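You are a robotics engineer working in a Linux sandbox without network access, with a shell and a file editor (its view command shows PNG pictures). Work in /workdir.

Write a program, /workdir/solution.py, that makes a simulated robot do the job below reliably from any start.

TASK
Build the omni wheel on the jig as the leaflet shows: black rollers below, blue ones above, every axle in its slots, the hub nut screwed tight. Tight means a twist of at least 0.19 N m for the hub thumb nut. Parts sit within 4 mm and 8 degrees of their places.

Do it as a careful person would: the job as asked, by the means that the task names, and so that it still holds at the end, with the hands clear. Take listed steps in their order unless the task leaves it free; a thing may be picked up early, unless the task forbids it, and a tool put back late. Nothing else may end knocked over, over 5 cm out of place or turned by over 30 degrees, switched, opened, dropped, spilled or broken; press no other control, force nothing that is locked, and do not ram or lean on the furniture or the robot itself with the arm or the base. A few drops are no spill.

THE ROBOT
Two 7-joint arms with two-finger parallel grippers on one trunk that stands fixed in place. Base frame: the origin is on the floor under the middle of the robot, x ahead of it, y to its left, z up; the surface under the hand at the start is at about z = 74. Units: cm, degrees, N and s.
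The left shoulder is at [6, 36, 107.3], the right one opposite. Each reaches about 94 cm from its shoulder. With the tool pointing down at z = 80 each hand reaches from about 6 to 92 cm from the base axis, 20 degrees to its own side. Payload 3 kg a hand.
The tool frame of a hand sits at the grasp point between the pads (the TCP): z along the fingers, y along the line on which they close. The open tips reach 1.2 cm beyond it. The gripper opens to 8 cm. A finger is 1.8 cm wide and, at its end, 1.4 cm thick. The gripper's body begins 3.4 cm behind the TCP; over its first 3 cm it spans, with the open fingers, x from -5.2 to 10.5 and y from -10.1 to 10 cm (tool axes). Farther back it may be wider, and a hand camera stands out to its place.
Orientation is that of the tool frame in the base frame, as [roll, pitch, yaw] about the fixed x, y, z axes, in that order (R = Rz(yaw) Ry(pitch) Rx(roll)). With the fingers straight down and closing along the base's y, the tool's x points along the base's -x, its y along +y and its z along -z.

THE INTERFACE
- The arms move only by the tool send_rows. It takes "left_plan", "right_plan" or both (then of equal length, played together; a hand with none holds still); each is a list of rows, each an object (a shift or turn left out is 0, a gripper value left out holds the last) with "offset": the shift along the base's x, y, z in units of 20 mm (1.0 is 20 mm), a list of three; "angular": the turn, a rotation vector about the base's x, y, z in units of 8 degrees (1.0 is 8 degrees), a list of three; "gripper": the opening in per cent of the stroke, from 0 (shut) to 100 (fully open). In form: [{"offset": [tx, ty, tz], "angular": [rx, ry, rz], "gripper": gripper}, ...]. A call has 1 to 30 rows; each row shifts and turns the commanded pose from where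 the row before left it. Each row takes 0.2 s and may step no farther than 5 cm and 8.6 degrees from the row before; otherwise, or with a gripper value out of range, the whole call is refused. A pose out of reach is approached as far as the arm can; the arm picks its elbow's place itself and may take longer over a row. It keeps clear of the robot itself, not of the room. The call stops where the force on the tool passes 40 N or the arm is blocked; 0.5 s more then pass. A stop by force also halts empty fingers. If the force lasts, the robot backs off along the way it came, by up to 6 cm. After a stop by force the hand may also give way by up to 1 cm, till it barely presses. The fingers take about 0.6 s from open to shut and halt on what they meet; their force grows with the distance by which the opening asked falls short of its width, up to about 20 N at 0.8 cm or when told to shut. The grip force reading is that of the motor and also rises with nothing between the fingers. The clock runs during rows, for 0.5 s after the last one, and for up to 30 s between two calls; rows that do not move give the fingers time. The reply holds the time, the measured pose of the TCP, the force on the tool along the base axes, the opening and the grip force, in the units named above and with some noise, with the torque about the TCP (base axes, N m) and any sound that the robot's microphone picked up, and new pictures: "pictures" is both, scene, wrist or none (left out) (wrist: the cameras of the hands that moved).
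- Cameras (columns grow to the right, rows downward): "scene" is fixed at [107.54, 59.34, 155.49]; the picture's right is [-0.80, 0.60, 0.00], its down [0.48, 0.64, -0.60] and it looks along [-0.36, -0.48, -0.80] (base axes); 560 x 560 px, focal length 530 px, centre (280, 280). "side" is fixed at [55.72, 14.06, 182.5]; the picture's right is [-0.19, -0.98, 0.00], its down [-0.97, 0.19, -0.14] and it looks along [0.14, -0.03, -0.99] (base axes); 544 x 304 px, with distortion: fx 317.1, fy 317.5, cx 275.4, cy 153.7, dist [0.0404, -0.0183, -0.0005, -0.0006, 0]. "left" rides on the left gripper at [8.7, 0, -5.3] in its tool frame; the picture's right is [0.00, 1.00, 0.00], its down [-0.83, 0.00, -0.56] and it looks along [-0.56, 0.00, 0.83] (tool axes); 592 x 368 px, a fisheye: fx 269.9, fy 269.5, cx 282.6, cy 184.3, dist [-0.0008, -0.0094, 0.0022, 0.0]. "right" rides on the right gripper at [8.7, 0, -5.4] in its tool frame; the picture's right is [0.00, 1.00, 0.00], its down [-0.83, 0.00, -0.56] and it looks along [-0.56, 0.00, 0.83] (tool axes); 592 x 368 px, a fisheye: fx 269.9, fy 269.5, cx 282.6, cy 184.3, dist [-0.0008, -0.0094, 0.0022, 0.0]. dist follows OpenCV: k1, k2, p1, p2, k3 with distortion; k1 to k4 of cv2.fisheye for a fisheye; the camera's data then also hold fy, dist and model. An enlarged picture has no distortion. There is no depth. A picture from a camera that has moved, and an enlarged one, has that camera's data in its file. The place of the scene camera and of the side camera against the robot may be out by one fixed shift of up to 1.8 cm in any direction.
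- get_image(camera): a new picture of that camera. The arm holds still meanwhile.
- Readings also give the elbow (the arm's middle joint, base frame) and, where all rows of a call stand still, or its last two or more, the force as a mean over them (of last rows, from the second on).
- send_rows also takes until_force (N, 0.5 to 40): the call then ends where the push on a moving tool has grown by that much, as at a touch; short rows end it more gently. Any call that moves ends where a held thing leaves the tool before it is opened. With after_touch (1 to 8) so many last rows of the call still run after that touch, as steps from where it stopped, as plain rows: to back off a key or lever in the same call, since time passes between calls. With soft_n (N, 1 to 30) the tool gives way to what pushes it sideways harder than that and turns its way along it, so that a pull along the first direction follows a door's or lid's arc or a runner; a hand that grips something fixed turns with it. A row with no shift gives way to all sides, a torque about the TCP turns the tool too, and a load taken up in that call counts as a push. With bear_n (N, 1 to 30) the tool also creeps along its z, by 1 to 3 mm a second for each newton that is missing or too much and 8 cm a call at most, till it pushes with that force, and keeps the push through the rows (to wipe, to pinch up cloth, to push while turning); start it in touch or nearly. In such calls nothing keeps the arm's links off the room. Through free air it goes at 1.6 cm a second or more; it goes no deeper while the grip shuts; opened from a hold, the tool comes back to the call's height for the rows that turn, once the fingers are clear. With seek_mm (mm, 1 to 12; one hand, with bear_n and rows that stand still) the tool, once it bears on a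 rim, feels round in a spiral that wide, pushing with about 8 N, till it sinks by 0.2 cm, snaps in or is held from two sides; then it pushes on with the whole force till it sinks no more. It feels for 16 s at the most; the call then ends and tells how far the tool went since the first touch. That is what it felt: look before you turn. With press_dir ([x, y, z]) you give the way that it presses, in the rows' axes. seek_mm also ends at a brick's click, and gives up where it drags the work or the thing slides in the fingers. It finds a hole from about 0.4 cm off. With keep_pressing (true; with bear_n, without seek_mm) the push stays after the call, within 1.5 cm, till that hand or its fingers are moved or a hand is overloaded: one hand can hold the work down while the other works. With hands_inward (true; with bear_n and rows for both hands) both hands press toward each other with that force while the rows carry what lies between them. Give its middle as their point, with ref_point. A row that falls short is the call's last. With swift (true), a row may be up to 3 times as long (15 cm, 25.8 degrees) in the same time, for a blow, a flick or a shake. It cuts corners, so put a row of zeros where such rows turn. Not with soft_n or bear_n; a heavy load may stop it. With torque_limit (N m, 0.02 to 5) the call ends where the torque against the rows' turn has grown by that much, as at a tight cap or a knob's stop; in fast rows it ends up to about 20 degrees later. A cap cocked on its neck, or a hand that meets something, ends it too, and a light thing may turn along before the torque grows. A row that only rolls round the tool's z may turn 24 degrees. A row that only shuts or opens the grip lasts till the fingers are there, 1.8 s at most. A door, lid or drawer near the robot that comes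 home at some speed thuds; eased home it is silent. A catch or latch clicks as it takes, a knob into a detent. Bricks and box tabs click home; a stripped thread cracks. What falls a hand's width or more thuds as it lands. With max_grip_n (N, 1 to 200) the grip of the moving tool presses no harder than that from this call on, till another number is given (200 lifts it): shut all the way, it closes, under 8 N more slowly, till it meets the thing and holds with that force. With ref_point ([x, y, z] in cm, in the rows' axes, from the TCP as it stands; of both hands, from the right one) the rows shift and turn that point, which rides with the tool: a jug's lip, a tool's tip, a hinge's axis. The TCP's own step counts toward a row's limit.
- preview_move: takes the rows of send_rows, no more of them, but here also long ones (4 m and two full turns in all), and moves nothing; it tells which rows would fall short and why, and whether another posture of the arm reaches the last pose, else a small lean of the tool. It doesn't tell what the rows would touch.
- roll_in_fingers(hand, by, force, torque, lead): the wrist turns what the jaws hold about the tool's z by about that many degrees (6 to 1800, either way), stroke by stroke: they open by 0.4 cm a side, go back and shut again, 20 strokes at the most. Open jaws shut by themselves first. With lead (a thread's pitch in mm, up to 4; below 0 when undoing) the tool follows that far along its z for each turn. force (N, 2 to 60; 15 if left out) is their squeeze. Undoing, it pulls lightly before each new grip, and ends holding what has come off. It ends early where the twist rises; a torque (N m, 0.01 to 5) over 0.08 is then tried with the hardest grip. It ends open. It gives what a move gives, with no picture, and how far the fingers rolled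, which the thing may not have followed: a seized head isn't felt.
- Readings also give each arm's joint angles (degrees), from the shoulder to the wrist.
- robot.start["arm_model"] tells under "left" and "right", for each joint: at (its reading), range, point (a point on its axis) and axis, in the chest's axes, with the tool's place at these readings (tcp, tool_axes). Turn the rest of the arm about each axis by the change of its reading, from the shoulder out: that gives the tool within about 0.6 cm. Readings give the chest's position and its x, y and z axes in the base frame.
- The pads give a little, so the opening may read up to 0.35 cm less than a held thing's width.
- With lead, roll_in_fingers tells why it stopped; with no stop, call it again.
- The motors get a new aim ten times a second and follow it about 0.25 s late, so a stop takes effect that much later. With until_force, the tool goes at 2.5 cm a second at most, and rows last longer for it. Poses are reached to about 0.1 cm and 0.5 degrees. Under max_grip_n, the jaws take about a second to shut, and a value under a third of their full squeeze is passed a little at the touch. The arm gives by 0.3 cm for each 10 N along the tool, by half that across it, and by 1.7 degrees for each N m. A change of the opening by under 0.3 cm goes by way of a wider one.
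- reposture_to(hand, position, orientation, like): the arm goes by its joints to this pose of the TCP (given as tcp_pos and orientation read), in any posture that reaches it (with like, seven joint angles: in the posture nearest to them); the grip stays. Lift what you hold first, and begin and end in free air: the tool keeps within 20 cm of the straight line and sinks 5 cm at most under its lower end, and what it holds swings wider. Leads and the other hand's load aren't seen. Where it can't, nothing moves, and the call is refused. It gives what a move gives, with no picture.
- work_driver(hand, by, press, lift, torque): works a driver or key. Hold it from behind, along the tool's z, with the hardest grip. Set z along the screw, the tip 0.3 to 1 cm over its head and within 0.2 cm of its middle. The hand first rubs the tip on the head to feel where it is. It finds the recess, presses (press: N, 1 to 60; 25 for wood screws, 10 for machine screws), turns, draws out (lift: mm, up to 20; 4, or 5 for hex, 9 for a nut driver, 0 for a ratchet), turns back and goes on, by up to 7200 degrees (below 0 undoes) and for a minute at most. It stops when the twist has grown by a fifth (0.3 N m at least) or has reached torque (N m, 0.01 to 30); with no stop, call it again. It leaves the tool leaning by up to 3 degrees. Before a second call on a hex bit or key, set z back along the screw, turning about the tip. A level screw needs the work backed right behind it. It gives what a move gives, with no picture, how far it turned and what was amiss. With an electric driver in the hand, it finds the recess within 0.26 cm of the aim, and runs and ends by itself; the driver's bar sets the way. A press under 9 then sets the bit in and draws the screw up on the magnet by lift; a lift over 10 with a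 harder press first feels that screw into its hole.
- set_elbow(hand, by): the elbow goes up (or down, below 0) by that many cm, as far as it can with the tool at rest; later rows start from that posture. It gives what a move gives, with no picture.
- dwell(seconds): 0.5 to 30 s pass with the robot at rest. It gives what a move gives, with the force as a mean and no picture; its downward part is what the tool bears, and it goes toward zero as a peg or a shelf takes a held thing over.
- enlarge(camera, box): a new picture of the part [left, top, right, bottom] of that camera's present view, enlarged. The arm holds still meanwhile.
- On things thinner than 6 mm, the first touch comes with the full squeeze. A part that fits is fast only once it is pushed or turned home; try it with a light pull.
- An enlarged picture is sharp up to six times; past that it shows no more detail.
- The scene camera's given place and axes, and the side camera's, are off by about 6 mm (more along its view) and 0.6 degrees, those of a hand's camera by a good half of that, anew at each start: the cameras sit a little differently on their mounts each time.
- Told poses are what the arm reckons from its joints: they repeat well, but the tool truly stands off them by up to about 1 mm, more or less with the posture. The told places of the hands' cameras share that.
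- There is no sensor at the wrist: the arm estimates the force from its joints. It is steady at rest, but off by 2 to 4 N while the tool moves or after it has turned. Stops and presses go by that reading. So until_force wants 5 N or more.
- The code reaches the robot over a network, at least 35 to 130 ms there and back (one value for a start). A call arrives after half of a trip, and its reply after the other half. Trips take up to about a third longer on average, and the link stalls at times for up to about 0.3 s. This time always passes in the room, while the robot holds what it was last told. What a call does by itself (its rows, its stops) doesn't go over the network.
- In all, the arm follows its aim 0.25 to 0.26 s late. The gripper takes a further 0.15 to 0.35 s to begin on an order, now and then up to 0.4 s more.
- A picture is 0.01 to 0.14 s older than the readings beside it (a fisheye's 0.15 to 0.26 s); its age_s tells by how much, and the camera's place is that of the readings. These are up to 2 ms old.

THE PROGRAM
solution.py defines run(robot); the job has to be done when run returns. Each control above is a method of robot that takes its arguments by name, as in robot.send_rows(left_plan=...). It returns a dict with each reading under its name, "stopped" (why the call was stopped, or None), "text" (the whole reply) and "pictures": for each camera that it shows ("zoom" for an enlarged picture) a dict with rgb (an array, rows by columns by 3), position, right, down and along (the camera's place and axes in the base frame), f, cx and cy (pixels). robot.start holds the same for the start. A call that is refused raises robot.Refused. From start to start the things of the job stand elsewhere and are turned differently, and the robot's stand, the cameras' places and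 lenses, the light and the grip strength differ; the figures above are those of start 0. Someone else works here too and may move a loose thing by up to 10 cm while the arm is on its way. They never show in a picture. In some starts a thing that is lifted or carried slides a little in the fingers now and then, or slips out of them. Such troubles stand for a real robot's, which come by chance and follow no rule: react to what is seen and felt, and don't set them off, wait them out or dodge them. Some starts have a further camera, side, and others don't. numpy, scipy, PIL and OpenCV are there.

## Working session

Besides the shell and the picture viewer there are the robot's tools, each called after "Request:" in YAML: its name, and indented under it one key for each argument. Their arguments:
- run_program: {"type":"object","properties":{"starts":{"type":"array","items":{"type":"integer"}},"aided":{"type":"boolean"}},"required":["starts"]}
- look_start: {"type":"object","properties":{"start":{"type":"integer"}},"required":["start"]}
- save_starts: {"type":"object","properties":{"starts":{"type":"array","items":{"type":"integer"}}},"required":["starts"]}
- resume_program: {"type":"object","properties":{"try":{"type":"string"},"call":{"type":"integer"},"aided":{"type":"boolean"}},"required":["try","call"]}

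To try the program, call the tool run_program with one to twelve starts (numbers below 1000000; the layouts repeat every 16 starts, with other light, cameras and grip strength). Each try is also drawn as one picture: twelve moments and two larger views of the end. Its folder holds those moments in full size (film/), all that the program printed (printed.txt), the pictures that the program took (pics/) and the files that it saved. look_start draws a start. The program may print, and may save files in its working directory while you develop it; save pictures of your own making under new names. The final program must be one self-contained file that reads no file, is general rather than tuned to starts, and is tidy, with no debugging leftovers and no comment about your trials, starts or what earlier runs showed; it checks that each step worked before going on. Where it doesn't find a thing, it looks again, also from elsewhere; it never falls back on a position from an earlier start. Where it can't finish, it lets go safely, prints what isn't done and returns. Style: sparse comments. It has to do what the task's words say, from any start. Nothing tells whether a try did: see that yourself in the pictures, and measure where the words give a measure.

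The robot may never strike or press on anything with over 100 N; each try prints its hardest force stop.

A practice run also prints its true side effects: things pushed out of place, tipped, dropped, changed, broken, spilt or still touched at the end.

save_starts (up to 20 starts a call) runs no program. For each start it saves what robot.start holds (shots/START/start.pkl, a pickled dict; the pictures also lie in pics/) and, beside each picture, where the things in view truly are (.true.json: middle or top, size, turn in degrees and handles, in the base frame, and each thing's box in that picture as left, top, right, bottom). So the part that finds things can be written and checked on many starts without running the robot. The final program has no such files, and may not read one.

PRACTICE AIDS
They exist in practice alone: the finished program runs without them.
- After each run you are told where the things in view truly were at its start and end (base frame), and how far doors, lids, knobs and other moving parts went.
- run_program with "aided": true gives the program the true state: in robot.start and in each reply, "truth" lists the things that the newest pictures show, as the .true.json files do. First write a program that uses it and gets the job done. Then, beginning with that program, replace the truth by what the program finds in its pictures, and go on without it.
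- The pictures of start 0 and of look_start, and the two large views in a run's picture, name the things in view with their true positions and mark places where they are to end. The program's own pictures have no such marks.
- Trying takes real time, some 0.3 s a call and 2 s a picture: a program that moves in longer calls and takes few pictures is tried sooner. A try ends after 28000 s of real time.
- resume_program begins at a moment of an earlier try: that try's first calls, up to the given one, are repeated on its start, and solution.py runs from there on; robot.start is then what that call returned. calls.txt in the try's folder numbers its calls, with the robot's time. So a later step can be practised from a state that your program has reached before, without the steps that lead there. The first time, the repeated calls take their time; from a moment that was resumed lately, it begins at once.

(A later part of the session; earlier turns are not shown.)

```bash
cd /workdir && cat src/f_job.py
```

```text
# ---------------------------------------------------------------- the job

Step = collections.namedtuple("Step", "parts base seats")

# How high over its seat a part stands when the tight fit begins, and from how high it may be let go.
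FITS = {HUB: (1.6, .25), RED: (5.3, .25), WHITE: (3.9, .25), COVER: (1.4, .25), ROLLER: (1.4, .5)}
HEIGHTS = {JIG: 0, HUB: 1.5, RED: 3.6, WHITE: 5, COVER: 7.5}
LOWER_SEATS = [spin(60 * k) @ rigid((6.4, 0, .95), (0, 0, 90)) for k in range(6)]
UPPER_SEATS = [spin(60 * k + 30) @ rigid((6.4, 0, 2.05), (0, 0, 90)) for k in range(6)]
HUB_SEAT = up(1.5) @ spin(30)
EASY = 5.5
PITCH, TWIST, TIGHT = .15, .45, .3
DRAG = .3  # what the joints' friction adds to the torque reading in a turn


def offset(thing, seat):
    """How far the thing is from the seat: sideways, upward and in degrees."""
    error = inv(seat) @ thing.pose
    angle = np.degrees(np.arccos(min(abs(error[0, 0]), 1))) if thing.shape is ROLLER else tilt_of(error)
    shift = thing.pose[:3, 3] - seat[:3, 3]
    return norm(shift[:2]), shift[2], angle


def sits(thing, seat, slack=1):
    sideways, rise, angle = offset(thing, seat)
    return sideways < .35 * slack and -1.5 < rise < .25 * slack and angle < 4.5 * slack


def swept(start, tool):
    """How far the tool has gone round clockwise."""
    return wrap(yaw_of(start @ inv(tool)) - 170) + 170


def snapped(thing, seat):
    """The seat as the thing that sits in it takes it up."""
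    return seat if thing.shape is ROLLER else up(seat[2, 3]) @ spin(yaw_of(thing.local))


class Job(Bench):
    def __init__(self, robot):
        super().__init__(robot)
        self.jig, self.hub = Thing("jig", JIG, "grey"), Thing("hub", HUB, "pale")
        self.red, self.white = Thing("red plate", RED, "red"), Thing("white plate", WHITE, "pale")
        self.cover, self.nut = Thing("cover", COVER, "yellow"), Thing("nut", NUT, "black")
        self.racks = [Thing(colour + " rollers' rack", FULL_RACK, colour) for colour in ("black", "blue")]
        self.rollers = [[Thing(rack.colour + " roller", ROLLER, rack.colour, seat, rack) for seat in RACK_SEATS] for rack in self.racks]
        self.steps = [
            Step([self.hub], self.jig, [HUB_SEAT]), Step([self.red], self.hub, [up(2.1)]),
            Step(self.rollers[0], self.red, LOWER_SEATS), Step([self.white], self.red, [up(1.4)]),
            Step(self.rollers[1], self.white, UPPER_SEATS), Step([self.cover], self.white, [up(2.5)]),
            Step([self.nut], self.cover, [up(2.7)])]

    # ------------------------------------------------------------ getting to know the bench

    def survey(self):
        wanted, views = [self.red, self.cover, self.racks[1], self.jig, self.racks[0], self.white, self.hub, self.nut], []
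        for x, height in ((62, 100), (68, 104), (58, 96)):
            views += self.overview(x, height)
            self.floor = Floor(views)
            for thing in wanted:
                if thing not in self.things and find(views, thing, self.things, self.floor) > .45:
                    thing.pose = level(thing.pose)
                    self.things.append(thing)
            missing = [thing for thing in wanted if thing not in self.things]
            if not missing:
                break
        else:
            raise Trouble("the %s wasn't found" % missing[0].name)
        self.clutter = self.floor.clutter(views, self.things)
        for arm in self.arms[::-1]:
            racks = sorted(self.racks, key=lambda rack: norm(rack.centre() - arm.shoulder))
            if not any(self.calibrate(arm, rack) > FAIR for rack in racks):
                raise Trouble("the %s camera's pictures don't agree" % arm.name)
        for view in views:
            view.eye = view.told @ view.arm.mount
        for thing in (self.red, self.cover, self.jig, self.white, self.hub, self.nut):
            view = max(views, key=lambda view: len(view.edges(thing, self.things)[0]) * view.scale(thing.centre()))
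            self.locate(view, thing, *ON_TABLE)
            thing.pose = level(thing.pose)
        self.floor = Floor(views)
        self.clutter = self.floor.clutter(views, self.things)
        for rack, rollers in zip(self.racks, self.rollers):
            rack.shape = RACK
            self.things += rollers
        self.read_socket()

    def read_socket(self):
        """The jig's foot is square, so only a close look tells how its hexagon is turned."""
        votes = np.zeros(2)
        for roll in (0, 50, -50):
            view, = self.look_round(self.jig.centre(), 7, [roll])
            self.locate(view, self.jig, *ON_TABLE)
            votes += [edge_match([view], Thing("socket", SOCKET, "grey", self.jig.pose @ spin(yaw)), []) for yaw in (0, 90)]
            if np.ptp(votes) > .15:
                break
        self.jig.pose = level(self.jig.pose @ spin(90 * votes.argmax()))

    # ------------------------------------------------------------ handling a part

    def take(self, thing, plan):
        """Picks the thing up. Returns False if a close look calls for another plan."""
        arm, grip = plan.arm, plan.grip
        hold = inv(thing.pose) @ plan.take @ grip.pose
        self.go(arm, backed(thing.pose @ hold, 4), grip.wide)
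        if self.locate(arm.look(thing.cloud()), thing, *(ASKEW if thing.stray else ON_TABLE)) < .45:
            self.lose(thing, "isn't where it was")
        tool = thing.pose @ hold
        if norm(tool[:3, 3] - backed(arm.pose, -4)[:3, 3]) > 1 or not arm.reaches(tool, .5):
            return False
        arm.move(backed(tool, 2.6), step=1.5)
        if arm.feel(tool, 12, .5):
            self.lose(thing, "can't be reached by the fingers")
        arm.grip(0)
        if abs(arm.width - grip.shut) > .5:
            self.lose(thing, "wasn't gripped")
        slide = self.way_out(thing)
        thing.rest_on(arm)
        thing.stray = False
        thing.pose = rigid(arm.pose[:3, 1] * ((arm.pose[:3, 3] - tool[:3, 3]) @ arm.pose[:3, 1])) @ thing.pose
        arm.move(*([up(.3) @ arm.aim, rigid(slide) @ arm.aim] if slide[:2].any() else []), rigid((*slide[:2], 2)) @ arm.aim, step=1)
        return True

    def forget(self, thing):
        thing.rest_on(None)
        if not self.riders(thing):
            self.things.remove(thing)

    def lose(self, thing, reason):
        self.forget(thing)
        raise Trouble("the %s %s" % (thing.name, reason))

    def picture(self, arm, thing, base, seat):
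        """A picture of the thing and its seat, in which the base is measured."""
        place = (base.pose @ seat)[:3, 3]
        base = self.jig if base is self.hub else base
        near = base.cloud()
        view = arm.look(np.vstack([thing.cloud(), near[norm(near[:, :2] - place[:2], axis=1) < 6]]))
        base.pose = level(base.pose, TABLE + HEIGHTS[base.shape])
        self.locate(view, base, *(BOLTED if base is self.jig else ON_HUB))
        return view

    def sight(self, thing, base, seat):
        """Measures the held thing and its base in one picture."""
        self.locate(self.picture(thing.on, thing, base, seat), thing, *IN_HAND)

    def over(self, thing, base, seat, height):
        """The tool pose that holds the thing so high over its seat."""
        arm = thing.on
        tool = up(height) @ level(base.pose, base.pose[2, 3]) @ seat @ inv(thing.local)
        if not arm.reaches(tool, 0) or room(tool, arm.width, self.obstacles(arm)) < -.4:
            raise Trouble("the %s has shifted in the fingers" % thing.name)
        return tool

    def release(self, arm, width):
        arm.grip(width)
        arm.move(arm.within(backed(arm.aim, 4)), step=1.2)

    def put(self, thing, plan, base, seat):
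        """Lowers the held thing into its seat and lets go."""
        arm, (entry, slack) = plan.arm, FITS[thing.shape]
        for attempt, nudge in enumerate((0, 0, .12, -.12, 0)):
            arm.move(self.over(thing, base, seat, entry + .6), step=1)
            self.sight(thing, base, seat)
            aim = seat @ rigid((nudge, 0, 0))
            arm.move(self.over(thing, base, aim, entry + .3))
            arm.feel(self.over(thing, base, aim, slack - .4), 8 + 2 * attempt + 6 * (thing is self.hub))
            self.sight(thing, base, seat)
            if offset(thing, base.pose @ seat)[1] < slack:
                break
        else:
            raise Trouble("the %s doesn't go into its seat" % thing.name)
        thing.on, thing.local = base, seat
        self.release(arm, plan.grip.wide)
        if not self.locate(self.picture(arm, thing, base, seat), thing, *IN_SEAT) or not sits(thing, base.pose @ seat):
            self.lose(thing, "isn't in its seat")
        thing.local = snapped(thing, seat)

    def set_down(self, thing, pose, width):
        arm = thing.on
        self.go(arm, up(3) @ pose @ inv(thing.local))
        self.locate(arm.look(thing.cloud()), thing, *IN_HAND)
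        arm.feel(up(-.1) @ pose @ inv(thing.local), 8, .4)
        thing.on, thing.local = None, pose
        self.release(arm, width)

    # ------------------------------------------------------------ the nut

    def start_nut(self, plan, seat):
        """Sets the nut on the tip of the thread and turns it as far as one grip allows."""
        arm, nut, cover = plan.arm, self.nut, self.cover
        low, high = span(arm, self.over(nut, cover, seat, 0), plan.grip.wide, cover.pose[:3, 3], self.obstacles(nut))
        seat = seat @ spin(high)
        self.go(arm, self.over(nut, cover, seat, 2.2))
        for height in (.6, .3):
            self.sight(nut, cover, seat)
            arm.move(self.over(nut, cover, seat, height), step=1)
        arm.feel(self.over(nut, cover, seat, -.35), 8)
        arm.turn(nut.pose[:3, 3], low - high, lead=PITCH, torque_limit=TWIST + DRAG)
        nut.rest_on(cover)
        arm.aim = arm.pose
        self.release(arm, plan.grip.wide)

    def thread_left(self, arm):
        """Measures the nut on the thread. Returns how far it stands over the cover."""
        nut = self.nut
        view = self.picture(arm, nut, self.cover, up(1.5))
        nut.local = snapped(nut, nut.local)
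        if not self.locate(view, nut, *ON_THREAD) or not sits(nut, self.cover.pose @ up(2.7), 1.5):
            self.lose(nut, "isn't on the thread")
        return nut.local[2, 3] - 1.5

    def screw(self):
        """Screws the nut down stroke by stroke, till it holds against the twist."""
        nut, points, options = self.nut, self.obstacles(self.nut), []
        for arm, grip in itertools.product(self.arms, GRIPS[NUT]):
            _, pose = easiest(arm, grip, twins(NUT, self.cover.pose @ up(1.5)), points)
            if pose is not None:
                low, high = span(arm, pose @ grip.pose, grip.wide, pose[:3, 3], points)
                options.append((grip.cost + (low - high) / 50, arm, grip, yaw_of(pose) + high, high - low))
        if not options:
            raise Trouble("the nut is out of reach")
        _, arm, grip, yaw, stroke = min(options, key=lambda option: option[0])
        self.go(arm, backed(rigid(nut.pose[:3, 3], (0, 0, yaw)) @ grip.pose, 3), grip.wide)
        firm = 0
        for _ in range(14 * 360 // max(stroke, 60)):
            near = self.thread_left(arm) < .22
            if near and firm > 1:
                return self.release(arm, grip.wide)
            axis, start = nut.pose[:3, 3], rigid(nut.pose[:3, 3], (0, 0, yaw)) @ grip.pose
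            arm.move(start, step=1)
            if firm or self.spin_nut(arm, grip.wide, stroke - 45 * near, TWIST + DRAG * (not near)) or near:
                twist = self.tighten(arm, grip.wide, min(45, stroke - swept(start, arm.aim)))
                firm = firm + 1 if twist > TIGHT else 0
            arm.turn(axis, swept(start, arm.aim))
        raise Trouble("the nut doesn't run down its thread")

    def spin_nut(self, arm, width, angle, limit):
        """One quick stroke. Returns whether the torque ended it."""
        arm.grip(0)
        if self.nut.local[2, 3] > 2.45:
            arm.follow([up(-.3) @ arm.aim])  # the thread takes only under a light push
        stopped = arm.turn(self.nut.pose[:3, 3], -angle, lead=PITCH, torque_limit=limit)
        arm.aim = arm.pose
        arm.grip(width)
        return stopped

    def tighten(self, arm, width, angle):
        """Creeps on with the nut by up to the angle. Returns the highest twist that it bore."""
        torques = [arm.torque[2]]
        arm.grip(0)
        while 3 * len(torques) <= angle and torques[-1] - torques[0] < TWIST:
            arm.turn(self.nut.pose[:3, 3], -3, lead=PITCH)
            torques.append(arm.torque[2])
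        arm.grip(width)
        return max(torques) - max(torques[0], arm.torque[2])

    def centre(self):
        """Tightening leaves the wheel at the end of its play in the jig. This turns it back by the cover."""
        cover = self.cover
        plan = best_plan(self.arms, COVER, cover.pose, [cover.pose], self.obstacles(cover), 3 * EASY)
        if plan:
            arm, hold = plan.arm, inv(cover.pose) @ plan.take @ plan.grip.pose
            self.go(arm, backed(cover.pose @ hold, 4), plan.grip.wide)
            self.thread_left(arm)
            if not arm.feel(cover.pose @ hold, 12, .5):
                arm.grip(0)
                arm.turn(cover.pose[:3, 3], -np.clip(wrap(yaw_of(inv(self.jig.pose @ HUB_SEAT) @ cover.pose), 60), -5, 0), 2)
            self.release(arm, plan.grip.wide)
            self.thread_left(arm)

    # ------------------------------------------------------------ choosing the next move

    def plan(self, things, seats):
        best = None, None
        for thing in things:
            limit = best[0].cost if best[0] else EASY * (1 + thing.relayed)
            plan = best_plan(self.arms, thing.shape, thing.pose, seats, self.obstacles(thing), limit, self.load(thing))
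            if plan:
                best = plan, thing
        return best

    def free_spots(self, thing, radius, near):
        """Open places on the table with that much room, those near the point first."""
        spots, chosen = table_grid(1, (56, 86), (-44, 50)), []
        gaps = cKDTree(self.obstacles(thing)[:, :2]).query(spots[:, :2])[0] - radius
        for spot in spots[np.argsort(-gaps)][:max((gaps > 1).sum(), 1)]:
            if all(norm(spot - other) > 5 for other in chosen):
                chosen.append(spot)
        return sorted(chosen, key=lambda spot: norm(spot - near))

    def stopover(self, thing, stops, most):
        """The plan to the best of the stops; each is a pose and where the thing has to go from there."""
        points, load, best, limit = self.obstacles(thing), self.load(thing), None, 60
        for pose, goals in stops:
            onward = best_plan(self.arms, thing.shape, pose, goals, points, min(limit / 2, most))
            plan = onward and best_plan(self.arms, thing.shape, thing.pose, [pose], points, limit - 2 * onward.cost, load)
            if plan:
                best, limit = plan, plan.cost + 2 * onward.cost - .5
        return best

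    def relay(self, thing, seats):
        """Moves the thing to a free spot from which it can be brought to its seat."""
        shape, near = thing.shape, seats[0][:3, 3] - (10, 0, 0)
        spots = self.free_spots(thing, shape.radius, near)[:20]
        stops = [(rigid(spot, (0, 0, yaw)) @ shape.rest, seats) for spot in spots for yaw in (0, shape.period / 2)]
        plan = self.stopover(thing, stops, 2 * EASY)
        if not plan and shape is HUB:
            spots = self.free_spots(thing, LYING_HUB.radius, near)[:8]
            stops = [(rigid(spot, (0, 0, yaw)) @ LYING, [rigid(spot)]) for spot in spots for yaw in range(0, 360, 45)]
            plan = self.stopover(thing, stops, 4 * EASY)
        if not plan:
            self.lose(thing, "is out of reach")
        pose = plan.put @ inv(plan.take) @ thing.pose
        if self.take(thing, plan):
            self.set_down(thing, pose, plan.grip.wide)
            thing.relayed, thing.stray = True, shape is HUB and tilt_of(pose) > 45

    def turn_wheel(self, easy, free):
        """Lifts the hub and sets it back turned, so that empty slots come to where they are easy to fill."""
        hub, jig, options = self.hub, self.jig, []
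        around, wheel = self.obstacles(hub), self.load(hub)
        for arm, grip, pose in itertools.product(self.arms, GRIPS[HUB], twins(HUB, hub.pose)):
            tool = pose @ grip.pose
            if grip.cost < 2.5 and arm.reaches(tool) and fits(tool, grip.wide, np.vstack([around, wheel])):
                low, high = span(arm, tool, grip.wide, hub.pose[:3, 3], around)
                for steps in range(-(-low // 60), high // 60 + 1):
                    left = sum(not easy[(k + steps) % 6] for k in free)
                    if left < len(free):
                        options.append((Plan(6 * left + grip.cost + abs(steps) / 2 + strain(arm, tool), arm, grip, pose, None), steps))
        if not options:
            raise Trouble("the wheel can't be turned")
        plan, steps = min(options, key=lambda option: option[0].cost)
        seat = HUB_SEAT @ spin(60 * round((yaw_of(hub.local) - 30) / 60))
        if self.take(hub, plan):
            jig.pose = rigid((*(hub.pose - jig.pose)[:2, 3], 0)) @ jig.pose
            self.sight(hub, jig, seat)
            plan.arm.move(self.over(hub, jig, seat, 2))
            if plan.arm.turn(hub.pose[:3, 3], 60 * steps, 6):
                raise Trouble("the wheel was stopped as it was turned")
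            self.put(hub, plan, jig, seat @ spin(60 * steps))

    def free_seats(self, step):
        taken = [part.local[:3, 3] for part in step.parts if part.on is step.base]
        return [k for k, seat in enumerate(step.seats) if all(norm(place - seat[:3, 3]) > 2 for place in taken)]

    def advance(self, step):
        """Brings one of a step's parts to a seat, or prepares for that."""
        base, seats = step.base, [step.base.pose @ seat for seat in step.seats]
        loose, free = [part for part in step.parts if part.on is not base], self.free_seats(step)
        strays = [part for part in loose if part.stray]
        plan, thing = self.plan(strays or loose, [seats[k] for k in free])
        if plan:
            seat = inv(base.pose) @ plan.put @ inv(plan.take) @ thing.pose
            if not self.take(thing, plan):
                return
            if thing is self.nut:
                return self.start_nut(plan, seat)
            self.go(plan.arm, self.over(thing, base, seat, FITS[thing.shape][0] + 2.2))
            self.sight(thing, base, seat)
            return self.put(thing, plan, base, seat)
        for roller in loose if len(seats) > 1 and not strays else ():
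            points = self.obstacles(roller, *[part for part in step.parts if part.on is base])
            easy = [best_plan(self.arms, ROLLER, roller.pose, [seat], points, EASY - 1) is not None for seat in seats]
            if any(easy):
                return self.turn_wheel(easy, free)
        self.relay((strays or loose)[0], seats)

    # ------------------------------------------------------------ setbacks

    def set_aside(self, thing):
        arm, shape = thing.on, thing.shape
        spots = self.free_spots(thing, shape.radius, thing.centre())[:8]
        poses = [twin for spot in spots for yaw in (0, shape.period / 2) for twin in twins(shape, rigid(spot, (0, 0, yaw)) @ shape.rest)]
        grip = Grip(inv(thing.local), arm.width, arm.width + 1, 0)
        _, pose = easiest(arm, grip, poses, self.obstacles(thing))
        if pose is None:
            raise Trouble("no room to put the %s down" % thing.name)
        self.set_down(thing, pose, grip.wide)

    def lower_wheel(self, arm):
        """Turns the wheel, which may have slid in the fingers, square to the socket and lowers it."""
        hub = self.hub
        self.trace_wheel([arm.look(self.top().cloud())])
        arm.turn(hub.pose[:3, 3], -wrap(yaw_of(inv(self.jig.pose @ HUB_SEAT) @ hub.pose), 60), 4)
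        arm.feel(up(min(TABLE + 1.3 - hub.pose[2, 3], 0)) @ arm.aim, 10)

    def let_go(self, arm):
        """Empties the hand and backs it off."""
        for thing in [thing for thing in self.things if thing.on is arm]:
            arm.grip(0)
            if arm.width > .3 and self.riders(thing):
                self.lower_wheel(arm)
            elif arm.width > .3:
                self.set_aside(thing)
            self.forget(thing)
        if arm.hold > .3:
            arm.grip(arm.width + .9)
        if arm.pose[2, 3] < TABLE + 16:
            arm.move(arm.within(backed(arm.aim, 3)), step=1.2)

    def spot(self, views, thing):
        """Finds a lost part in the views, standing or, if it is the hub, lying."""
        best = 0, thing.pose
        for shape, inner in [(thing.shape, np.eye(4))] + [(LYING_HUB, LYING)] * (thing is self.hub):
            probe = Thing(thing.name, shape, thing.colour)
            if best[0] < .6:
                best = max(best, (find(views, probe, self.things, self.floor, True), probe.pose @ inner), key=lambda found: found[0])
        merit, thing.pose = best
        return merit > FAIR

    def search(self, thing, step):
        """Looks for a lost part round its last place, then all over the table."""
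        place = np.r_[thing.centre()[:2], TABLE + 1]
        for look in (lambda: self.look_round(place, 13), self.overview,
                     lambda: self.look_round(place, 16, (0, -110, 90)), lambda: self.overview(68, 104)):
            if self.spot(look(), thing):
                self.things.append(thing)
                if settle(self.look_round(thing.centre(), thing.shape.radius + 4), thing, self.things) > FAIR:
                    break
                self.things.remove(thing)
        else:
            raise Trouble("the %s is lost" % thing.name)
        self.clutter = self.clutter[cKDTree(thing.cloud()[:, :2]).query(self.clutter[:, :2])[0] > 1]
        thing.stray, thing.relayed = True, False
        for seat in [step.seats[k] for k in self.free_seats(step)]:
            if sits(thing, step.base.pose @ seat):
                thing.rest_on(step.base)
                thing.local, thing.stray = snapped(thing, thing.local if thing is self.nut else seat), False

    def top(self):
        """The uppermost plate on the hub, else the hub."""
        return next((plate for plate in (self.cover, self.white, self.red) if plate.rides(self.hub)), self.hub)

    def trace_wheel(self, views):
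        """Finds the hub, with all that is on it, by its uppermost plate. Returns whether it is seen."""
        top = self.top()
        expected, others = top.local, [thing for thing in self.things if thing is not top]
        seen = settle(views, top, others) > .55 or find(views, top, others, self.floor, True) > FAIR
        pose, top.local = top.pose, expected
        if seen:
            self.hub.pose = pose @ inv(top.pose) @ self.hub.pose
        return seen

    def inspect(self):
        """Checks that the hub sits in the jig and which of the open slots hold a roller."""
        hub, top = self.hub, self.top()
        views = self.look_round(top.centre(), 10)
        if not self.trace_wheel(views):
            self.lose(hub, "isn't seen on the jig")
        hub.stray = not sits(hub, self.jig.pose @ HUB_SEAT, 2)
        hub.rest_on(None if hub.stray else self.jig)
        if not hub.stray:
            pose, hub.local = top.pose, snapped(hub, HUB_SEAT)
            top.pose = pose
        for step in [step for step in self.steps if step.base is top and len(step.seats) > 1]:
            seated = [roller for roller in step.parts if roller.on is top]
            others = [thing for thing in self.things if thing not in seated]
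            probes = [Thing("roller", ROLLER, step.parts[0].colour, seat, top) for seat in step.seats]
            merits = [self.filled(views, probe, others) for probe in probes]
            for roller, k in zip(seated, np.argsort(merits)[::-1]):
                roller.local = step.seats[k]
                if merits[k] < FAIR:
                    self.forget(roller)

    def filled(self, views, probe, others):
        """How surely a roller lies in the probe's seat."""
        seat = probe.pose
        fit(views, {probe: (probe.frame(), IN_SEAT[1])}, others)
        return sits(probe, seat, 1.2) * edge_match(views, probe, others) * colour_match(views, probe, others)

    def gather(self):
        for step in self.steps:
            for part in step.parts:
                if part not in self.things:
                    self.search(part, step)

    def recover(self):
        for arm in self.arms:
            self.let_go(arm)
        self.gather()
        if self.hub.on is self.jig or self.riders(self.hub):
            self.inspect()
            self.gather()

    # ------------------------------------------------------------ the whole

    def undone(self):
        return [step for step in self.steps if any(part.on is not step.base for part in step.parts)]

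    def assemble(self):
        for _ in range(80):
            if not self.undone():
                self.screw()
                return self.centre()
            step = self.undone()[0]
            self.advance(step)
            if len(step.parts) > 1 and step not in self.undone():
                self.inspect()
                self.gather()
        raise Trouble("the work doesn't get on")

    def build(self):
        self.survey()
        setbacks = collections.Counter()
        while True:
            try:
                if setbacks:
                    self.recover()
                return self.assemble()
            except Trouble as trouble:
                key = str(trouble), sum(part.on is step.base for step in self.steps for part in step.parts)
                setbacks[key] += 1
                if setbacks[key] > 4 or sum(setbacks.values()) > 30:
                    raise
                print("Setback:", trouble)

    def finish(self):
        """Leaves the hands empty and clear."""
        for arm in self.arms:
            try:
                self.let_go(arm)
            except Trouble:
                arm.hold = 0
                arm.feel(up(TABLE - arm.aim[2, 3]) @ arm.aim, 8, .5)
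                self.release(arm, arm.width + 1)
                self.things = [thing for thing in self.things if not thing.rides(arm)]
            self.park(arm)
        for arm in self.arms:
            arm.move(rigid((48, 36 * arm.side, 104)) @ DOWN)


def run(robot):
    job = Job(robot)
    try:
        job.build()
        print("The wheel is built and its nut is tight.")
    except (Trouble, robot.Refused) as trouble:
        names = [step.parts[0].name + "s" * (len(step.parts) > 1) for step in job.undone()]
        print("Stopped: %s. Not done: %s." % (trouble, ", ".join(names + ["tightening the nut"])))
    try:
        job.finish()
    except (Trouble, robot.Refused) as trouble:
        print("The hands aren't parked:", trouble)
```

```bash
cd /workdir && cat dev/log.py dev/drop.py dl.py dv.py ev.sh tr.sh build.py ed.py; ls runs/022_start71 | head -30; ls runs/022_start71 | wc -l
```

```text
import pickle, time, traceback, os
np.set_printoptions(precision=2, suppress=True, linewidth=200)
LOGF = open('log.txt', 'w'); NOW = [0]; PIC = [0]; CALLS = [0]; TRUTH = [None]; LAST = [None]
def log(*a): LOGF.write('%4d %6.1f ' % (CALLS[0], NOW[0]) + ' '.join(str(np.round(x, 2)) if isinstance(x, (float, np.floating, np.ndarray)) else str(x) for x in a) + '\n'); LOGF.flush()
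def p6(p): return np.r_[p[:3, 3], turn_of(p)].round(2)
def overlay(v, things, others, tag):
    im = np.uint8(v.rgb[:, :, ::-1]).copy()
    for t in things:
        P, A = v.edges(t, others)
        if len(P) == 0: continue
        X = apply(t.pose, P); n, off, w = v.measure(X, A @ t.pose[:3, :3].T, 4)
        for q, o, ww in zip(v.project(X), off, w):
            cv2.circle(im, tuple(int(x) for x in q * 16), 14, (0, 255, 0) if abs(o) < 1.5 and ww > .15 else (255, 0, 255), -1, cv2.LINE_AA, 4)
    cv2.imwrite('o%03d_%s.jpg' % (v.number, tag), im)
class Spy:
    def __init__(s, robot): s.r = robot; s.start = robot.start; s.Refused = robot.Refused
    def __getattr__(s, name):
        f = getattr(s.r, name)
        def call(**k):
            r = f(**k); CALLS[0] += 1; NOW[0] = r.get('time_s', NOW[0])
            if r.get('truth'): TRUTH[0] = r['truth']
            if r.get('stopped'): log('   STOP', name, r['stopped'])
            LAST[0] = r
            for line in r['text'].split('\n'):
                if line.split(':')[0].strip() in ('sound', 'heard') or 'sound' in line.lower(): log('   SOUND', line)
            if name in ('roll_in_fingers', 'preview_move'): log('   TEXT', ' | '.join(l for l in r['text'].split('\n') if not l.startswith(('left_', 'right_', 'chest'))))
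            return r
        return call
def hook(cls, name, before=None, after=None):
    f = getattr(cls, name)
    def g(self, *a, **k):
        s = before(self, *a, **k) if before else None
        r = f(self, *a, **k)
        if after: after(self, r, s, *a, **k)
        return r
    setattr(cls, name, g)
VIEWS = []
def _view(self, r, s, picture, arm):
    PIC[0] += 1; self.number = PIC[0]
    VIEWS.append(dict(picture={k: (v if k != 'rgb' else cv2.imencode('.png', v)[1]) for k, v in picture.items()}, mount=arm.mount, tool=arm.pose, width=arm.width, ground=self.ground, things=[(t.name, t.pose) for t in JOB[0].things], truth=TRUTH[0]))
hook(View, '__init__', after=_view)
JOB = [None]
hook(Bench, '__init__', before=lambda self, robot: JOB.__setitem__(0, self))
def _loc(self, r, s, view, thing, *a, **k):
    d = thing.pose[:3, 3] - s[:3, 3]
    log('  ', 'held' if thing.on is view.arm else 'locate', view.number, thing.name, 'match', float(r), 'moved', d, turn_of(thing.pose @ inv(s)), 'at', p6(thing.pose))
    view.fitted = getattr(view, 'fitted', []) + [thing]
    overlay(view, view.fitted[-2:], self.things, 'fit')
hook(Bench, 'locate', lambda self, view, thing, *a, **k: thing.pose, _loc)
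hook(Bench, 'calibrate', after=lambda self, r, s, arm, rack: log('calibrate', arm.name, float(r), p6(arm.mount), p6(rack.pose)))
hook(Bench, 'route', lambda self, *a: time.process_time(), lambda self, r, s, arm, goal, w=0: log('   route', arm.name, arm.attitude(goal).round(1), 'h', float(r[0][2, 3]), 'cpu', time.process_time() - s))
def _follow(self, r, s, poses, width=None, first=0, **k):
    if r and not LAST[0]['stopped']: log('SHORT', LAST[0]['text'][:300].replace('\n', ' | '))
    log('     follow', self.name, len(poses), width, k, 'err', self.pose[:3, 3] - poses[-1][:3, 3], turn_of(self.pose @ inv(poses[-1])), 'w', self.width, 'F', np.array(LAST[0][self.name + '_force']), 'T', self.torque, 'j3', self.joints[2])
hook(Arm, 'follow', after=_follow)
hook(Arm, 'untwist', lambda self: log('UNTWIST', self.joints), lambda self, r, s: log('UNTWISTED', self.joints))
def _plan(self, r, s, *a, **k):
    p, t = r
    log('plan', t and t.name, p and (p.arm.name, round(p.cost, 2), p.arm.attitude(p.take @ p.grip.pose).round(1), p.arm.attitude(p.put @ p.grip.pose).round(1)), 'cpu', time.process_time() - s)
hook(Job, 'plan', lambda self, *a, **k: time.process_time(), _plan)
hook(Job, 'stopover', after=lambda self, p, s, t, *a: log('STOPOVER', t.name, p and (p.arm.name, round(p.cost, 2), p.grip.shut, p.arm.attitude(p.take @ p.grip.pose).round(1), p.arm.attitude(p.put @ p.grip.pose).round(1))))
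def wrapf(name, after):
    f = globals()[name]
    def g(*a, **k):
        t = time.process_time(); r = f(*a, **k); after(r, time.process_time() - t, *a, **k); return r
    globals()[name] = g
import sys
def caller(n=3): return sys._getframe(n).f_code.co_name
wrapf('offset', lambda r, t, thing, seat: log('RESULT' if caller() == 'put' else 'SITS ' + caller(4), thing.name, np.array(r)))
def _found(tag):
    def after(r, t, views, thing, others, *a):
        if tag == 'settle' and caller() == 'find': return
        log(tag.upper(), [v.number for v in views], thing.name, 'lying' * (thing.shape is LYING_HUB), float(r), 'edge', float(edge_match(views, thing, others)), 'col', float(colour_match(views, thing, others)), p6(thing.pose), 'cpu', t)
        for v in views if caller() != 'survey' else (): overlay(v, [thing], others, tag)
    return after
wrapf('find', _found('find')); wrapf('settle', _found('settle'))
hook(Job, 'filled', after=lambda self, r, s, views, probe, others: log('FILLED', float(r), float(edge_match(views, probe, others)), float(colour_match(views, probe, others))))
hook(Job, 'read_socket', after=lambda self, r, s: log('socket', p6(self.jig.pose)))
for _n in ('turn_wheel', 'relay', 'recover', 'inspect', 'set_aside', 'lower_wheel', 'finish'): hook(Job, _n, lambda self, *a, _n=_n: log(_n.upper()))
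hook(Job, 'tighten', after=lambda self, r, s, *a: log('TWIST', r))
_T = Trouble.__init__
Trouble.__init__ = lambda self, *a: (log('TROUBLE', *a), _T(self, *a))[1]
SHARED = {n: v for n, v in list(globals().items()) if isinstance(v, Shape) or isinstance(v, type) and v.__module__ == __name__}
class Saver(pickle.Pickler):
    def persistent_id(s, o):
        if isinstance(o, Spy): return 'robot'
        if isinstance(o, View): return 'none'
        if isinstance(o, (Shape, type)): return next((n for n, v in SHARED.items() if v is o), None)
def snap(job):
    Saver(open('state_%d.pkl' % CALLS[0], 'wb'), 2).dump(job); log('SNAP', CALLS[0])
def restore(path, robot):
    class Loader(pickle.Unpickler):
        def persistent_load(s, n): return robot if n == 'robot' else None if n == 'none' else SHARED[n]
    job = JOB[0] = Loader(open(path, 'rb')).load(); CALLS[0] = int(path.split('_')[-1][:-4])
    return job
hook(Job, 'screw', lambda self: snap(self))
hook(Job, 'recover', lambda self: snap(self))
hook(Job, 'thread_left', after=lambda self, r, s, arm: log('LEFT', r, p6(self.nut.local)))
hook(Job, 'advance', lambda self, *a: snap(self))
_run = run
def main(robot): _run(robot)
def run(robot):
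    try: main(Spy(robot))
    except Exception: log(traceback.format_exc()); print(traceback.format_exc()[-130:])
    pickle.dump(VIEWS, open('views.pkl', 'wb'))
DROP = {}; RNG = [None]
CHANCE = {'roller': .3, 'wheel': .3, 'other': .4}
def _rest(self, r, s, carrier):
    DROP.clear()
    if isinstance(carrier, Arm):
        kind = 'roller' if self.shape is ROLLER else 'wheel' if JOB[0].riders(self) else 'other'
        if RNG[0].random() < CHANCE[kind]:
            DROP.update(arm=carrier, rows=int(RNG[0].integers(2, 26)), name=self.name if kind != 'wheel' else kind)
hook(Thing, 'rest_on', after=_rest)
def _send(s, **k):
    send = Spy.__getattr__(s, 'send_rows')
    key = DROP and DROP['arm'].name + '_plan'
    if not DROP or key not in k or 'until_force' in k or DROP['arm'].hold < .3: return send(**k)
    rows, n, arm = k[key], DROP['rows'], DROP['arm']
    if n >= len(rows):
        DROP['rows'] -= len(rows) - 1
        return send(**k)
    rows = [dict(r, gripper=(arm.width + .7) / .08) if i >= n else r for i, r in enumerate(rows[:n + 4])]
    r = send(**{key: rows + [{}] * 2}); log('DROP', DROP['name'], 'at', np.array(r[arm.name + '_tcp_pos'])); DROP.clear()
    return dict(send(**{key: [{'gripper': 0}]}), stopped='left the tool')
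Spy.send_rows = _send
def undo(job):
    cover, nut = job.cover, job.nut
    plan = best_plan(job.arms, NUT, nut.pose, [nut.pose], job.obstacles(nut), 30); arm = plan.arm
    job.go(arm, backed(plan.take @ plan.grip.pose, 3), plan.grip.wide); job.thread_left(arm)
    arm.move(plan.take @ plan.grip.pose, step=1); arm.turn(nut.pose[:3, 3], 3)
    for target in (.22, .3, .4):
        idle = arm.torque[2]; arm.grip(0); T = []
        for _ in range(20):
            arm.turn(nut.pose[:3, 3], 1.5); T.append(idle - arm.torque[2])
            if T[-1] > target: break
        held = arm.torque[2]; arm.grip(plan.grip.wide); job.thread_left(arm)
        log('UNDO', np.array(T), 'borne', arm.torque[2] - held, 'nut yaw', yaw_of(nut.local))
    job.release(arm, plan.grip.wide)
_centre = Job.centre
def _both(job):
    _centre(job); CHANCE.update(other=0); log('UNDO start'); undo(job)
Job.centre = _both
def main(robot):
    RNG[0] = np.random.default_rng(int(robot.start['pictures']['left']['rgb'].sum()))
    _run(robot)
from dv import *
import core
def views(path):
    L=pickle.load(open(path+'/views.pkl','rb'))
    for l in L: l['picture']['rgb']=cv2.imdecode(l['picture']['rgb'],1)
    return L
def mk(l): return view(l,l['mount'],l['ground'])
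SH={'red plate':RED,'white plate':WHITE,'hub':HUB,'jig':JIG,'cover':COVER,'nut':NUT,'black roller':ROLLER,'blue roller':ROLLER}
CO={'red plate':'red','white plate':'pale','hub':'pale','jig':'grey','cover':'yellow','nut':'black','black roller':'black','blue roller':'blue'}
def scene(l): return [Thing(n,SH.get(n,RACK),CO.get(n,'grey'),p) for n,p in l['things']]
import pickle,glob,json,numpy as np,cv2,time
from core import *
from types import SimpleNamespace as NS
from mont import mont
from lay import layout
np.set_printoptions(precision=2,suppress=True,linewidth=190)
def load(k):
    return pickle.load(open(glob.glob(f'runs/00[89]_start{k}/log.pkl')[0],'rb'))
def view(l,mount=np.eye(4),g=None): return View(l['picture'],NS(mount=mount,pose=l['tool'],width=l['width'],ground=g))
def truth(k):
    L=layout(k%16); d={t['name'].split()[0]:t for t in L}; T={}
    for n,key,sh in (('hub','wheel',HUB),('red','red',RED),('white','white',WHITE),('yellow','yellow',COVER)):
        t=d[key]; T[n]=Thing(n,sh,n,rigid((*t['centre'][:2],74),(0,0,t['yaw'])))
    for c in ('black','blue'):
        m=np.mean([t['centre'] for t in L if t['name']==c+' roller'],0)
        T[c+'rack']=Thing(c+'rack',RACK,'grey',rigid((m[0],m[1],74)))
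        for i,y in enumerate(RACK_PLACES): T[c+str(i)]=Thing(c,ROLLER,c,rigid((m[0],m[1]+y,75.6)))
    T['jig']=Thing('jig',JIG,'dark',rigid((m[0]+16,m[1]+16,74)))
    return T
def draw(v,things,others=None,scale=1):
    im=cv2.resize(np.uint8(v.rgb[:,:,::-1]),None,fx=scale,fy=scale,interpolation=cv2.INTER_CUBIC)
    for t in things:
        P,A=v.edges(t,others if others is not None else things)
        if len(P)==0: continue
        X=apply(t.pose,P); n,off,w=v.measure(X,A@t.pose[:3,:3].T,4)
        for q,o,ww in zip(v.project(X),off,w):
            cv2.circle(im,tuple(int(x) for x in ((q+.5)*scale-.5)*16),12,(0,255,0) if abs(o)<1.2 and ww>.15 else (255,0,255),-1,cv2.LINE_AA,4)
    return im
#!/bin/bash
# ev.sh run : drops, troubles and what was found
grep -E "DROP|TROUBLE|FIND|SETTLE|STOPOVER|LOWER_WHEEL|SET_ASIDE|Traceback|Error" runs/$1/log.txt | grep -v "FIND \[1, 2, 3, 4\]\|TROUBLE a part slipped" | sed 's/np.float64//g; s/array//g; s/  */ /g; s/\[ /[/g; s/^ //; s/ cpu.*//; s/edge [0-9.]* col/c/; s/ roller//; s/ plate//' | awk '{ $2=""; print }' | python3 -c "
import sys,re
out=''
for l in sys.stdin:
    l=l.strip(); l=re.sub(r'(-?\d+\.\d*)',lambda m:m[1] if re.match(r'0\.\d\d?$',m[1]) and '[' not in l[l.find(']')+1:m.start()] else '%.0f'%float(m[1]),l)
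    if 'SETTLE' in l and re.search(r' (red|white|hub|cover) 0\.[6-9].*\[7[78] -?\d+ (7[589]|8\d) -?0 -?0',l): continue
    l=re.sub(r'\(.(left|right)., \((\d+)\).*',r'\1 \2',l)
    out+=('\n' if 'DROP' in l or 'TROUBLE' in l else ' | ')+l
print(out)"
#!/bin/bash
# tr.sh run [before] [width] : the lines before the first trouble
grep -v "^  File\|^    [a-z~^]\|SNAP\|  route" runs/$1/log.txt | grep -m${4:-1} -B${2:-8} "TROUBLE" | sed 's/np.float64//g; s/array//g; s/  */ /g; s/\[ /[/g; s/the force on the tool changed.*//' | cut -c1-${3:-190}
import sys,glob
parts=sorted(glob.glob('/workdir/src/[a-y]_*.py'))
txt=''.join(open(p).read() for p in parts).rstrip()+'\n'
open('/workdir/core.py','w').write(txt)
for t in sys.argv[1:]: txt+='\n\n'+open(t).read()
open('/workdir/solution.py','w').write(txt)
print(len(txt.splitlines()),'lines')
def sub(path, old, new):
    s=open(path).read(); assert s.count(old)==1,(path,old,s.count(old)); open(path,'w').write(s.replace(old,new))
def cut(path, start, end, new):
    s=open(path).read(); a=s.index(start); b=s.index(end,a) if end else len(s); open(path,'w').write(s[:a]+new+s[b:])
A,B,C,D,E,F=['/workdir/src/'+n for n in ('a_geometry.py','b_vision.py','c_arms.py','d_plans.py','e_bench.py','f_job.py')]
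calls.txt
film
film.png
log.txt
o001_fit.jpg
o002_fit.jpg
o004_fit.jpg
o013_fit.jpg
o014_fit.jpg
o015_fit.jpg
o016_fit.jpg
o017_fit.jpg
o018_fit.jpg
o019_fit.jpg
o020_fit.jpg
o021_fit.jpg
o022_fit.jpg
o023_fit.jpg
o024_fit.jpg
o025_fit.jpg
o026_fit.jpg
o027_fit.jpg
o028_fit.jpg
o029_fit.jpg
o030_fit.jpg
o031_fit.jpg
o032_fit.jpg
o033_fit.jpg
o034_fit.jpg
o035_fit.jpg
185
```

```bash
cd /workdir && python3 build.py && ./ev.sh 022_start71 | tail -12 | cut -c1-600; echo; ./ev.sh 022_start73 | tail -8 | cut -c1-600; echo; ./ev.sh 022_start64 | cut -c1-500; ls runs/022_start71/*.pkl runs/022_start73/*.pkl | tr '\n' ' '
```

```text
1550 lines
115  DROP black at [65 28 82] | 122  FIND [37, 38] black 0.79 c 0.95 [62 32 75 1 1 114 ] | 126  SETTLE [39, 40] black 0.89 c 0.95 [62 32 75 0 0 114] | 130  STOPOVER black None
130  TROUBLE the black is out of reach | 134  FIND [43, 44] black 0.77 c 0.94 [62 32 75 -0 -0 114] | 138  SETTLE [45, 46] black 0.88 c 0.94 [62 32 75 -0 -0 114] | 142  STOPOVER black None
142  TROUBLE the black is out of reach | 146  FIND [49, 50] black 0.76 c 0.94 [62 32 75 -1 -1 114] | 150  SETTLE [51, 52] black 0.9 c 0.94 [62 32 75 -1 -1 114] | 154  STOPOVER black left 21
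206  DROP black at [72 11 82] | 213  FIND [68, 69] black 0.77 c 0.85 [72 11 79 -17 10 117] | 217  SETTLE [70, 71] black 0.92 c 0.92 [72 11 79 -17 10 117]
243  DROP black at [62 23 78] | 250  FIND [80, 81] black 0.72 c 0.97 [62 23 76 -0 -7 180] | 254  SETTLE [82, 83] black 0.89 c 0.96 [62 23 76 1 -9 180]
281  DROP black at [71 18 82] | 288  FIND [92, 93] black 0.77 c 0.87 [68 7 75 -6 1 -168] | 292  SETTLE [94, 95] black 0.94 c 0.92 [68 7 75 -7 0 -168] | 296  STOPOVER black left 12
416  DROP wheel at [78 14 85] | 424  SETTLE [134, 135] white 0.18 c 0.56 [78 15 80 1 1 -80] | 424  FIND [134, 135] white 0.09 c 0.61 [79 16 74 17 -8 25]
424  TROUBLE the hub isn't seen on the jig | 428  SETTLE [136, 137] white 0.2 c 0.68 [77 16 80 -36 -4 -77] | 428  FIND [136, 137] white 0.09 c 0.53 [93 19 75 11 35 29]
428  TROUBLE the hub isn't seen on the jig | 432  SETTLE [138, 139] white 0.2 c 0.61 [78 16 80 -21 -2 -75] | 432  FIND [138, 139] white 0.08 c 0.58 [78 15 75 -17 14 11]
432  TROUBLE the hub isn't seen on the jig | 436  SETTLE [140, 141] white 0.19 c 0.6 [78 16 79 -22 -2 -75] | 436  FIND [140, 141] white 0.1 c 0.66 [79 16 74 4 -2 25]
436  TROUBLE the hub isn't seen on the jig | 440  SETTLE [142, 143] white 0.2 c 0.57 [78 16 79 -19 -8 -82] | 440  FIND [142, 143] white 0.11 c 0.52 [93 16 75 14 36 31]
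440  TROUBLE the hub isn't seen on the jig

77  DROP red at [79 11 87] | 84  FIND [27, 28] red 0.87 c 0.98 [78 15 75 -6 1 16] | 88  SETTLE [29, 30] red 0.89 c 0.98 [78 15 75 -6 1 16] | 105  FIND [34, 35] red 0.9 c 0.98 [78 14 76 -12 1 16] | 109  SETTLE [36, 37] red 0.91 c 0.98 [78 14 76 -12 1 16]
315  DROP blue at [74 8 85] | 322  FIND [98, 99] blue 0.88 c 0.91 [70 13 75 0 0 60] | 326  SETTLE [100, 101] blue 0.86 c 0.87 [70 13 75 0 0 61] | 330  STOPOVER blue left 12
382  DROP wheel at [78 4 86 ] | 389  SETTLE [118, 119] white 0.23 c 0.58 [76 5 80 4 -11 -71] | 389  FIND [118, 119] white 0.1 c 0.66 [77 5 77 16 -3 23]
389  TROUBLE the hub isn't seen on the jig | 393  SETTLE [120, 121] white 0.21 c 0.61 [77 4 79 -0 -20 -75] | 393  FIND [120, 121] white 0.12 c 0.69 [77 5 77 10 -3 21]
393  TROUBLE the hub isn't seen on the jig | 397  SETTLE [122, 123] white 0.23 c 0.62 [77 4 79 2 -18 -73] | 397  FIND [122, 123] white 0.14 c 0.63 [77 5 79 -16 -20 45 ]
397  TROUBLE the hub isn't seen on the jig | 401  SETTLE [124, 125] white 0.21 c 0.6 [76 5 80 -0 0 -74] | 401  FIND [124, 125] white 0.11 c 0.66 [76 5 79 0 -0 28]
401  TROUBLE the hub isn't seen on the jig | 405  SETTLE [126, 127] white 0.24 c 0.65 [77 5 79 11 -16 -72] | 405  FIND [126, 127] white 0.12 c 0.69 [76 5 80 -12 -3 24]
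405  TROUBLE the hub isn't seen on the jig


55  DROP red at [76 5 85] | 62  FIND [21, 22] red 0.88 c 0.97 [78 9 78 -0 0 30]
77  DROP black at [63 33 82] | 84  FIND [28, 29] black 0.81 c 0.89 [62 36 76 0 -7 180] | 88  SETTLE [30, 31] black 0.91 c 0.94 [62 36 76 0 -5 180]
135  DROP black at [62 27 78] | 142  FIND [47, 48] black 0.86 c 0.96 [62 27 76 -6 0 -0] | 146  SETTLE [49, 50] black 0.91 c 0.96 [62 27 76 -4 0 0]
175  DROP black at [78 2 82 ] | 183  FIND [59, 60] black 0.77 c 0.86 [78 3 79 0 -0 -179] | 187  SETTLE [61, 62] black 0.94 c 0.95 [78 3 79 0 -0 -179 ]
200  DROP wheel at [78 9 84]
201  TROUBLE the wheel was stopped as it was turned | 202  LOWER_WHEEL | 203  SETTLE [67] red 0.31 c 0.9 [78 9 78 -2 8 -35] | 203  FIND [67] red 0.06 c 0.54 [78 9 75 12 13 41]
332  DROP blue at [75 3 83] | 339  FIND [106, 107] blue 0.87 c 0.86 [75 3 81 0 -0 152] | 343  SETTLE [108, 109] blue 0.93 c 0.9 [75 3 81 0 -1 152]
runs/022_start71/state_108.pkl runs/022_start71/state_116.pkl runs/022_start71/state_130.pkl runs/022_start71/state_142.pkl runs/022_start71/state_154.pkl runs/022_start71/state_165.pkl runs/022_start71/state_181.pkl runs/022_start71/state_199.pkl runs/022_start71/state_207.pkl runs/022_start71/state_221.pkl runs/022_start71/state_237.pkl runs/022_start71/state_244.pkl runs/022_start71/state_258.pkl runs/022_start71/state_274.pkl runs/022_start71/state_282.pkl runs/022_start71/state_296.pkl runs/022_start71/state_30.pkl runs/022_start71/state_307.pkl runs/022_start71/state_327.pkl runs/022_start71/state_343.pkl runs/022_start71/state_359.pkl runs/022_start71/state_375.pkl runs/022_start71/state_391.pkl runs/022_start71/state_407.pkl runs/022_start71/state_417.pkl runs/022_start71/state_42.pkl runs/022_start71/state_424.pkl runs/022_start71/state_428.pkl runs/022_start71/state_432.pkl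 runs/022_start71/state_436.pkl runs/022_start71/state_60.pkl runs/022_start71/state_76.pkl runs/022_start71/state_92.pkl runs/022_start71/views.pkl runs/022_start73/state_113.pkl runs/022_start73/state_129.pkl runs/022_start73/state_145.pkl runs/022_start73/state_163.pkl runs/022_start73/state_181.pkl runs/022_start73/state_199.pkl runs/022_start73/state_217.pkl runs/022_start73/state_234.pkl runs/022_start73/state_257.pkl runs/022_start73/state_274.pkl runs/022_start73/state_290.pkl runs/022_start73/state_30.pkl runs/022_start73/state_306.pkl runs/022_start73/state_316.pkl runs/022_start73/state_330.pkl runs/022_start73/state_341.pkl runs/022_start73/state_357.pkl runs/022_start73/state_373.pkl runs/022_start73/state_383.pkl runs/022_start73/state_389.pkl runs/022_start73/state_393.pkl runs/022_start73/state_397.pkl runs/022_start73/state_401.pkl runs/022_start73/state_47.pkl runs/022_start73/state_56.pkl runs/022_start73/state_70.pkl runs/022_start73/state_78.pkl runs/022_start73/state_92.pkl runs/022_start73/state_99.pkl runs/022_start73/views.pkl 
```

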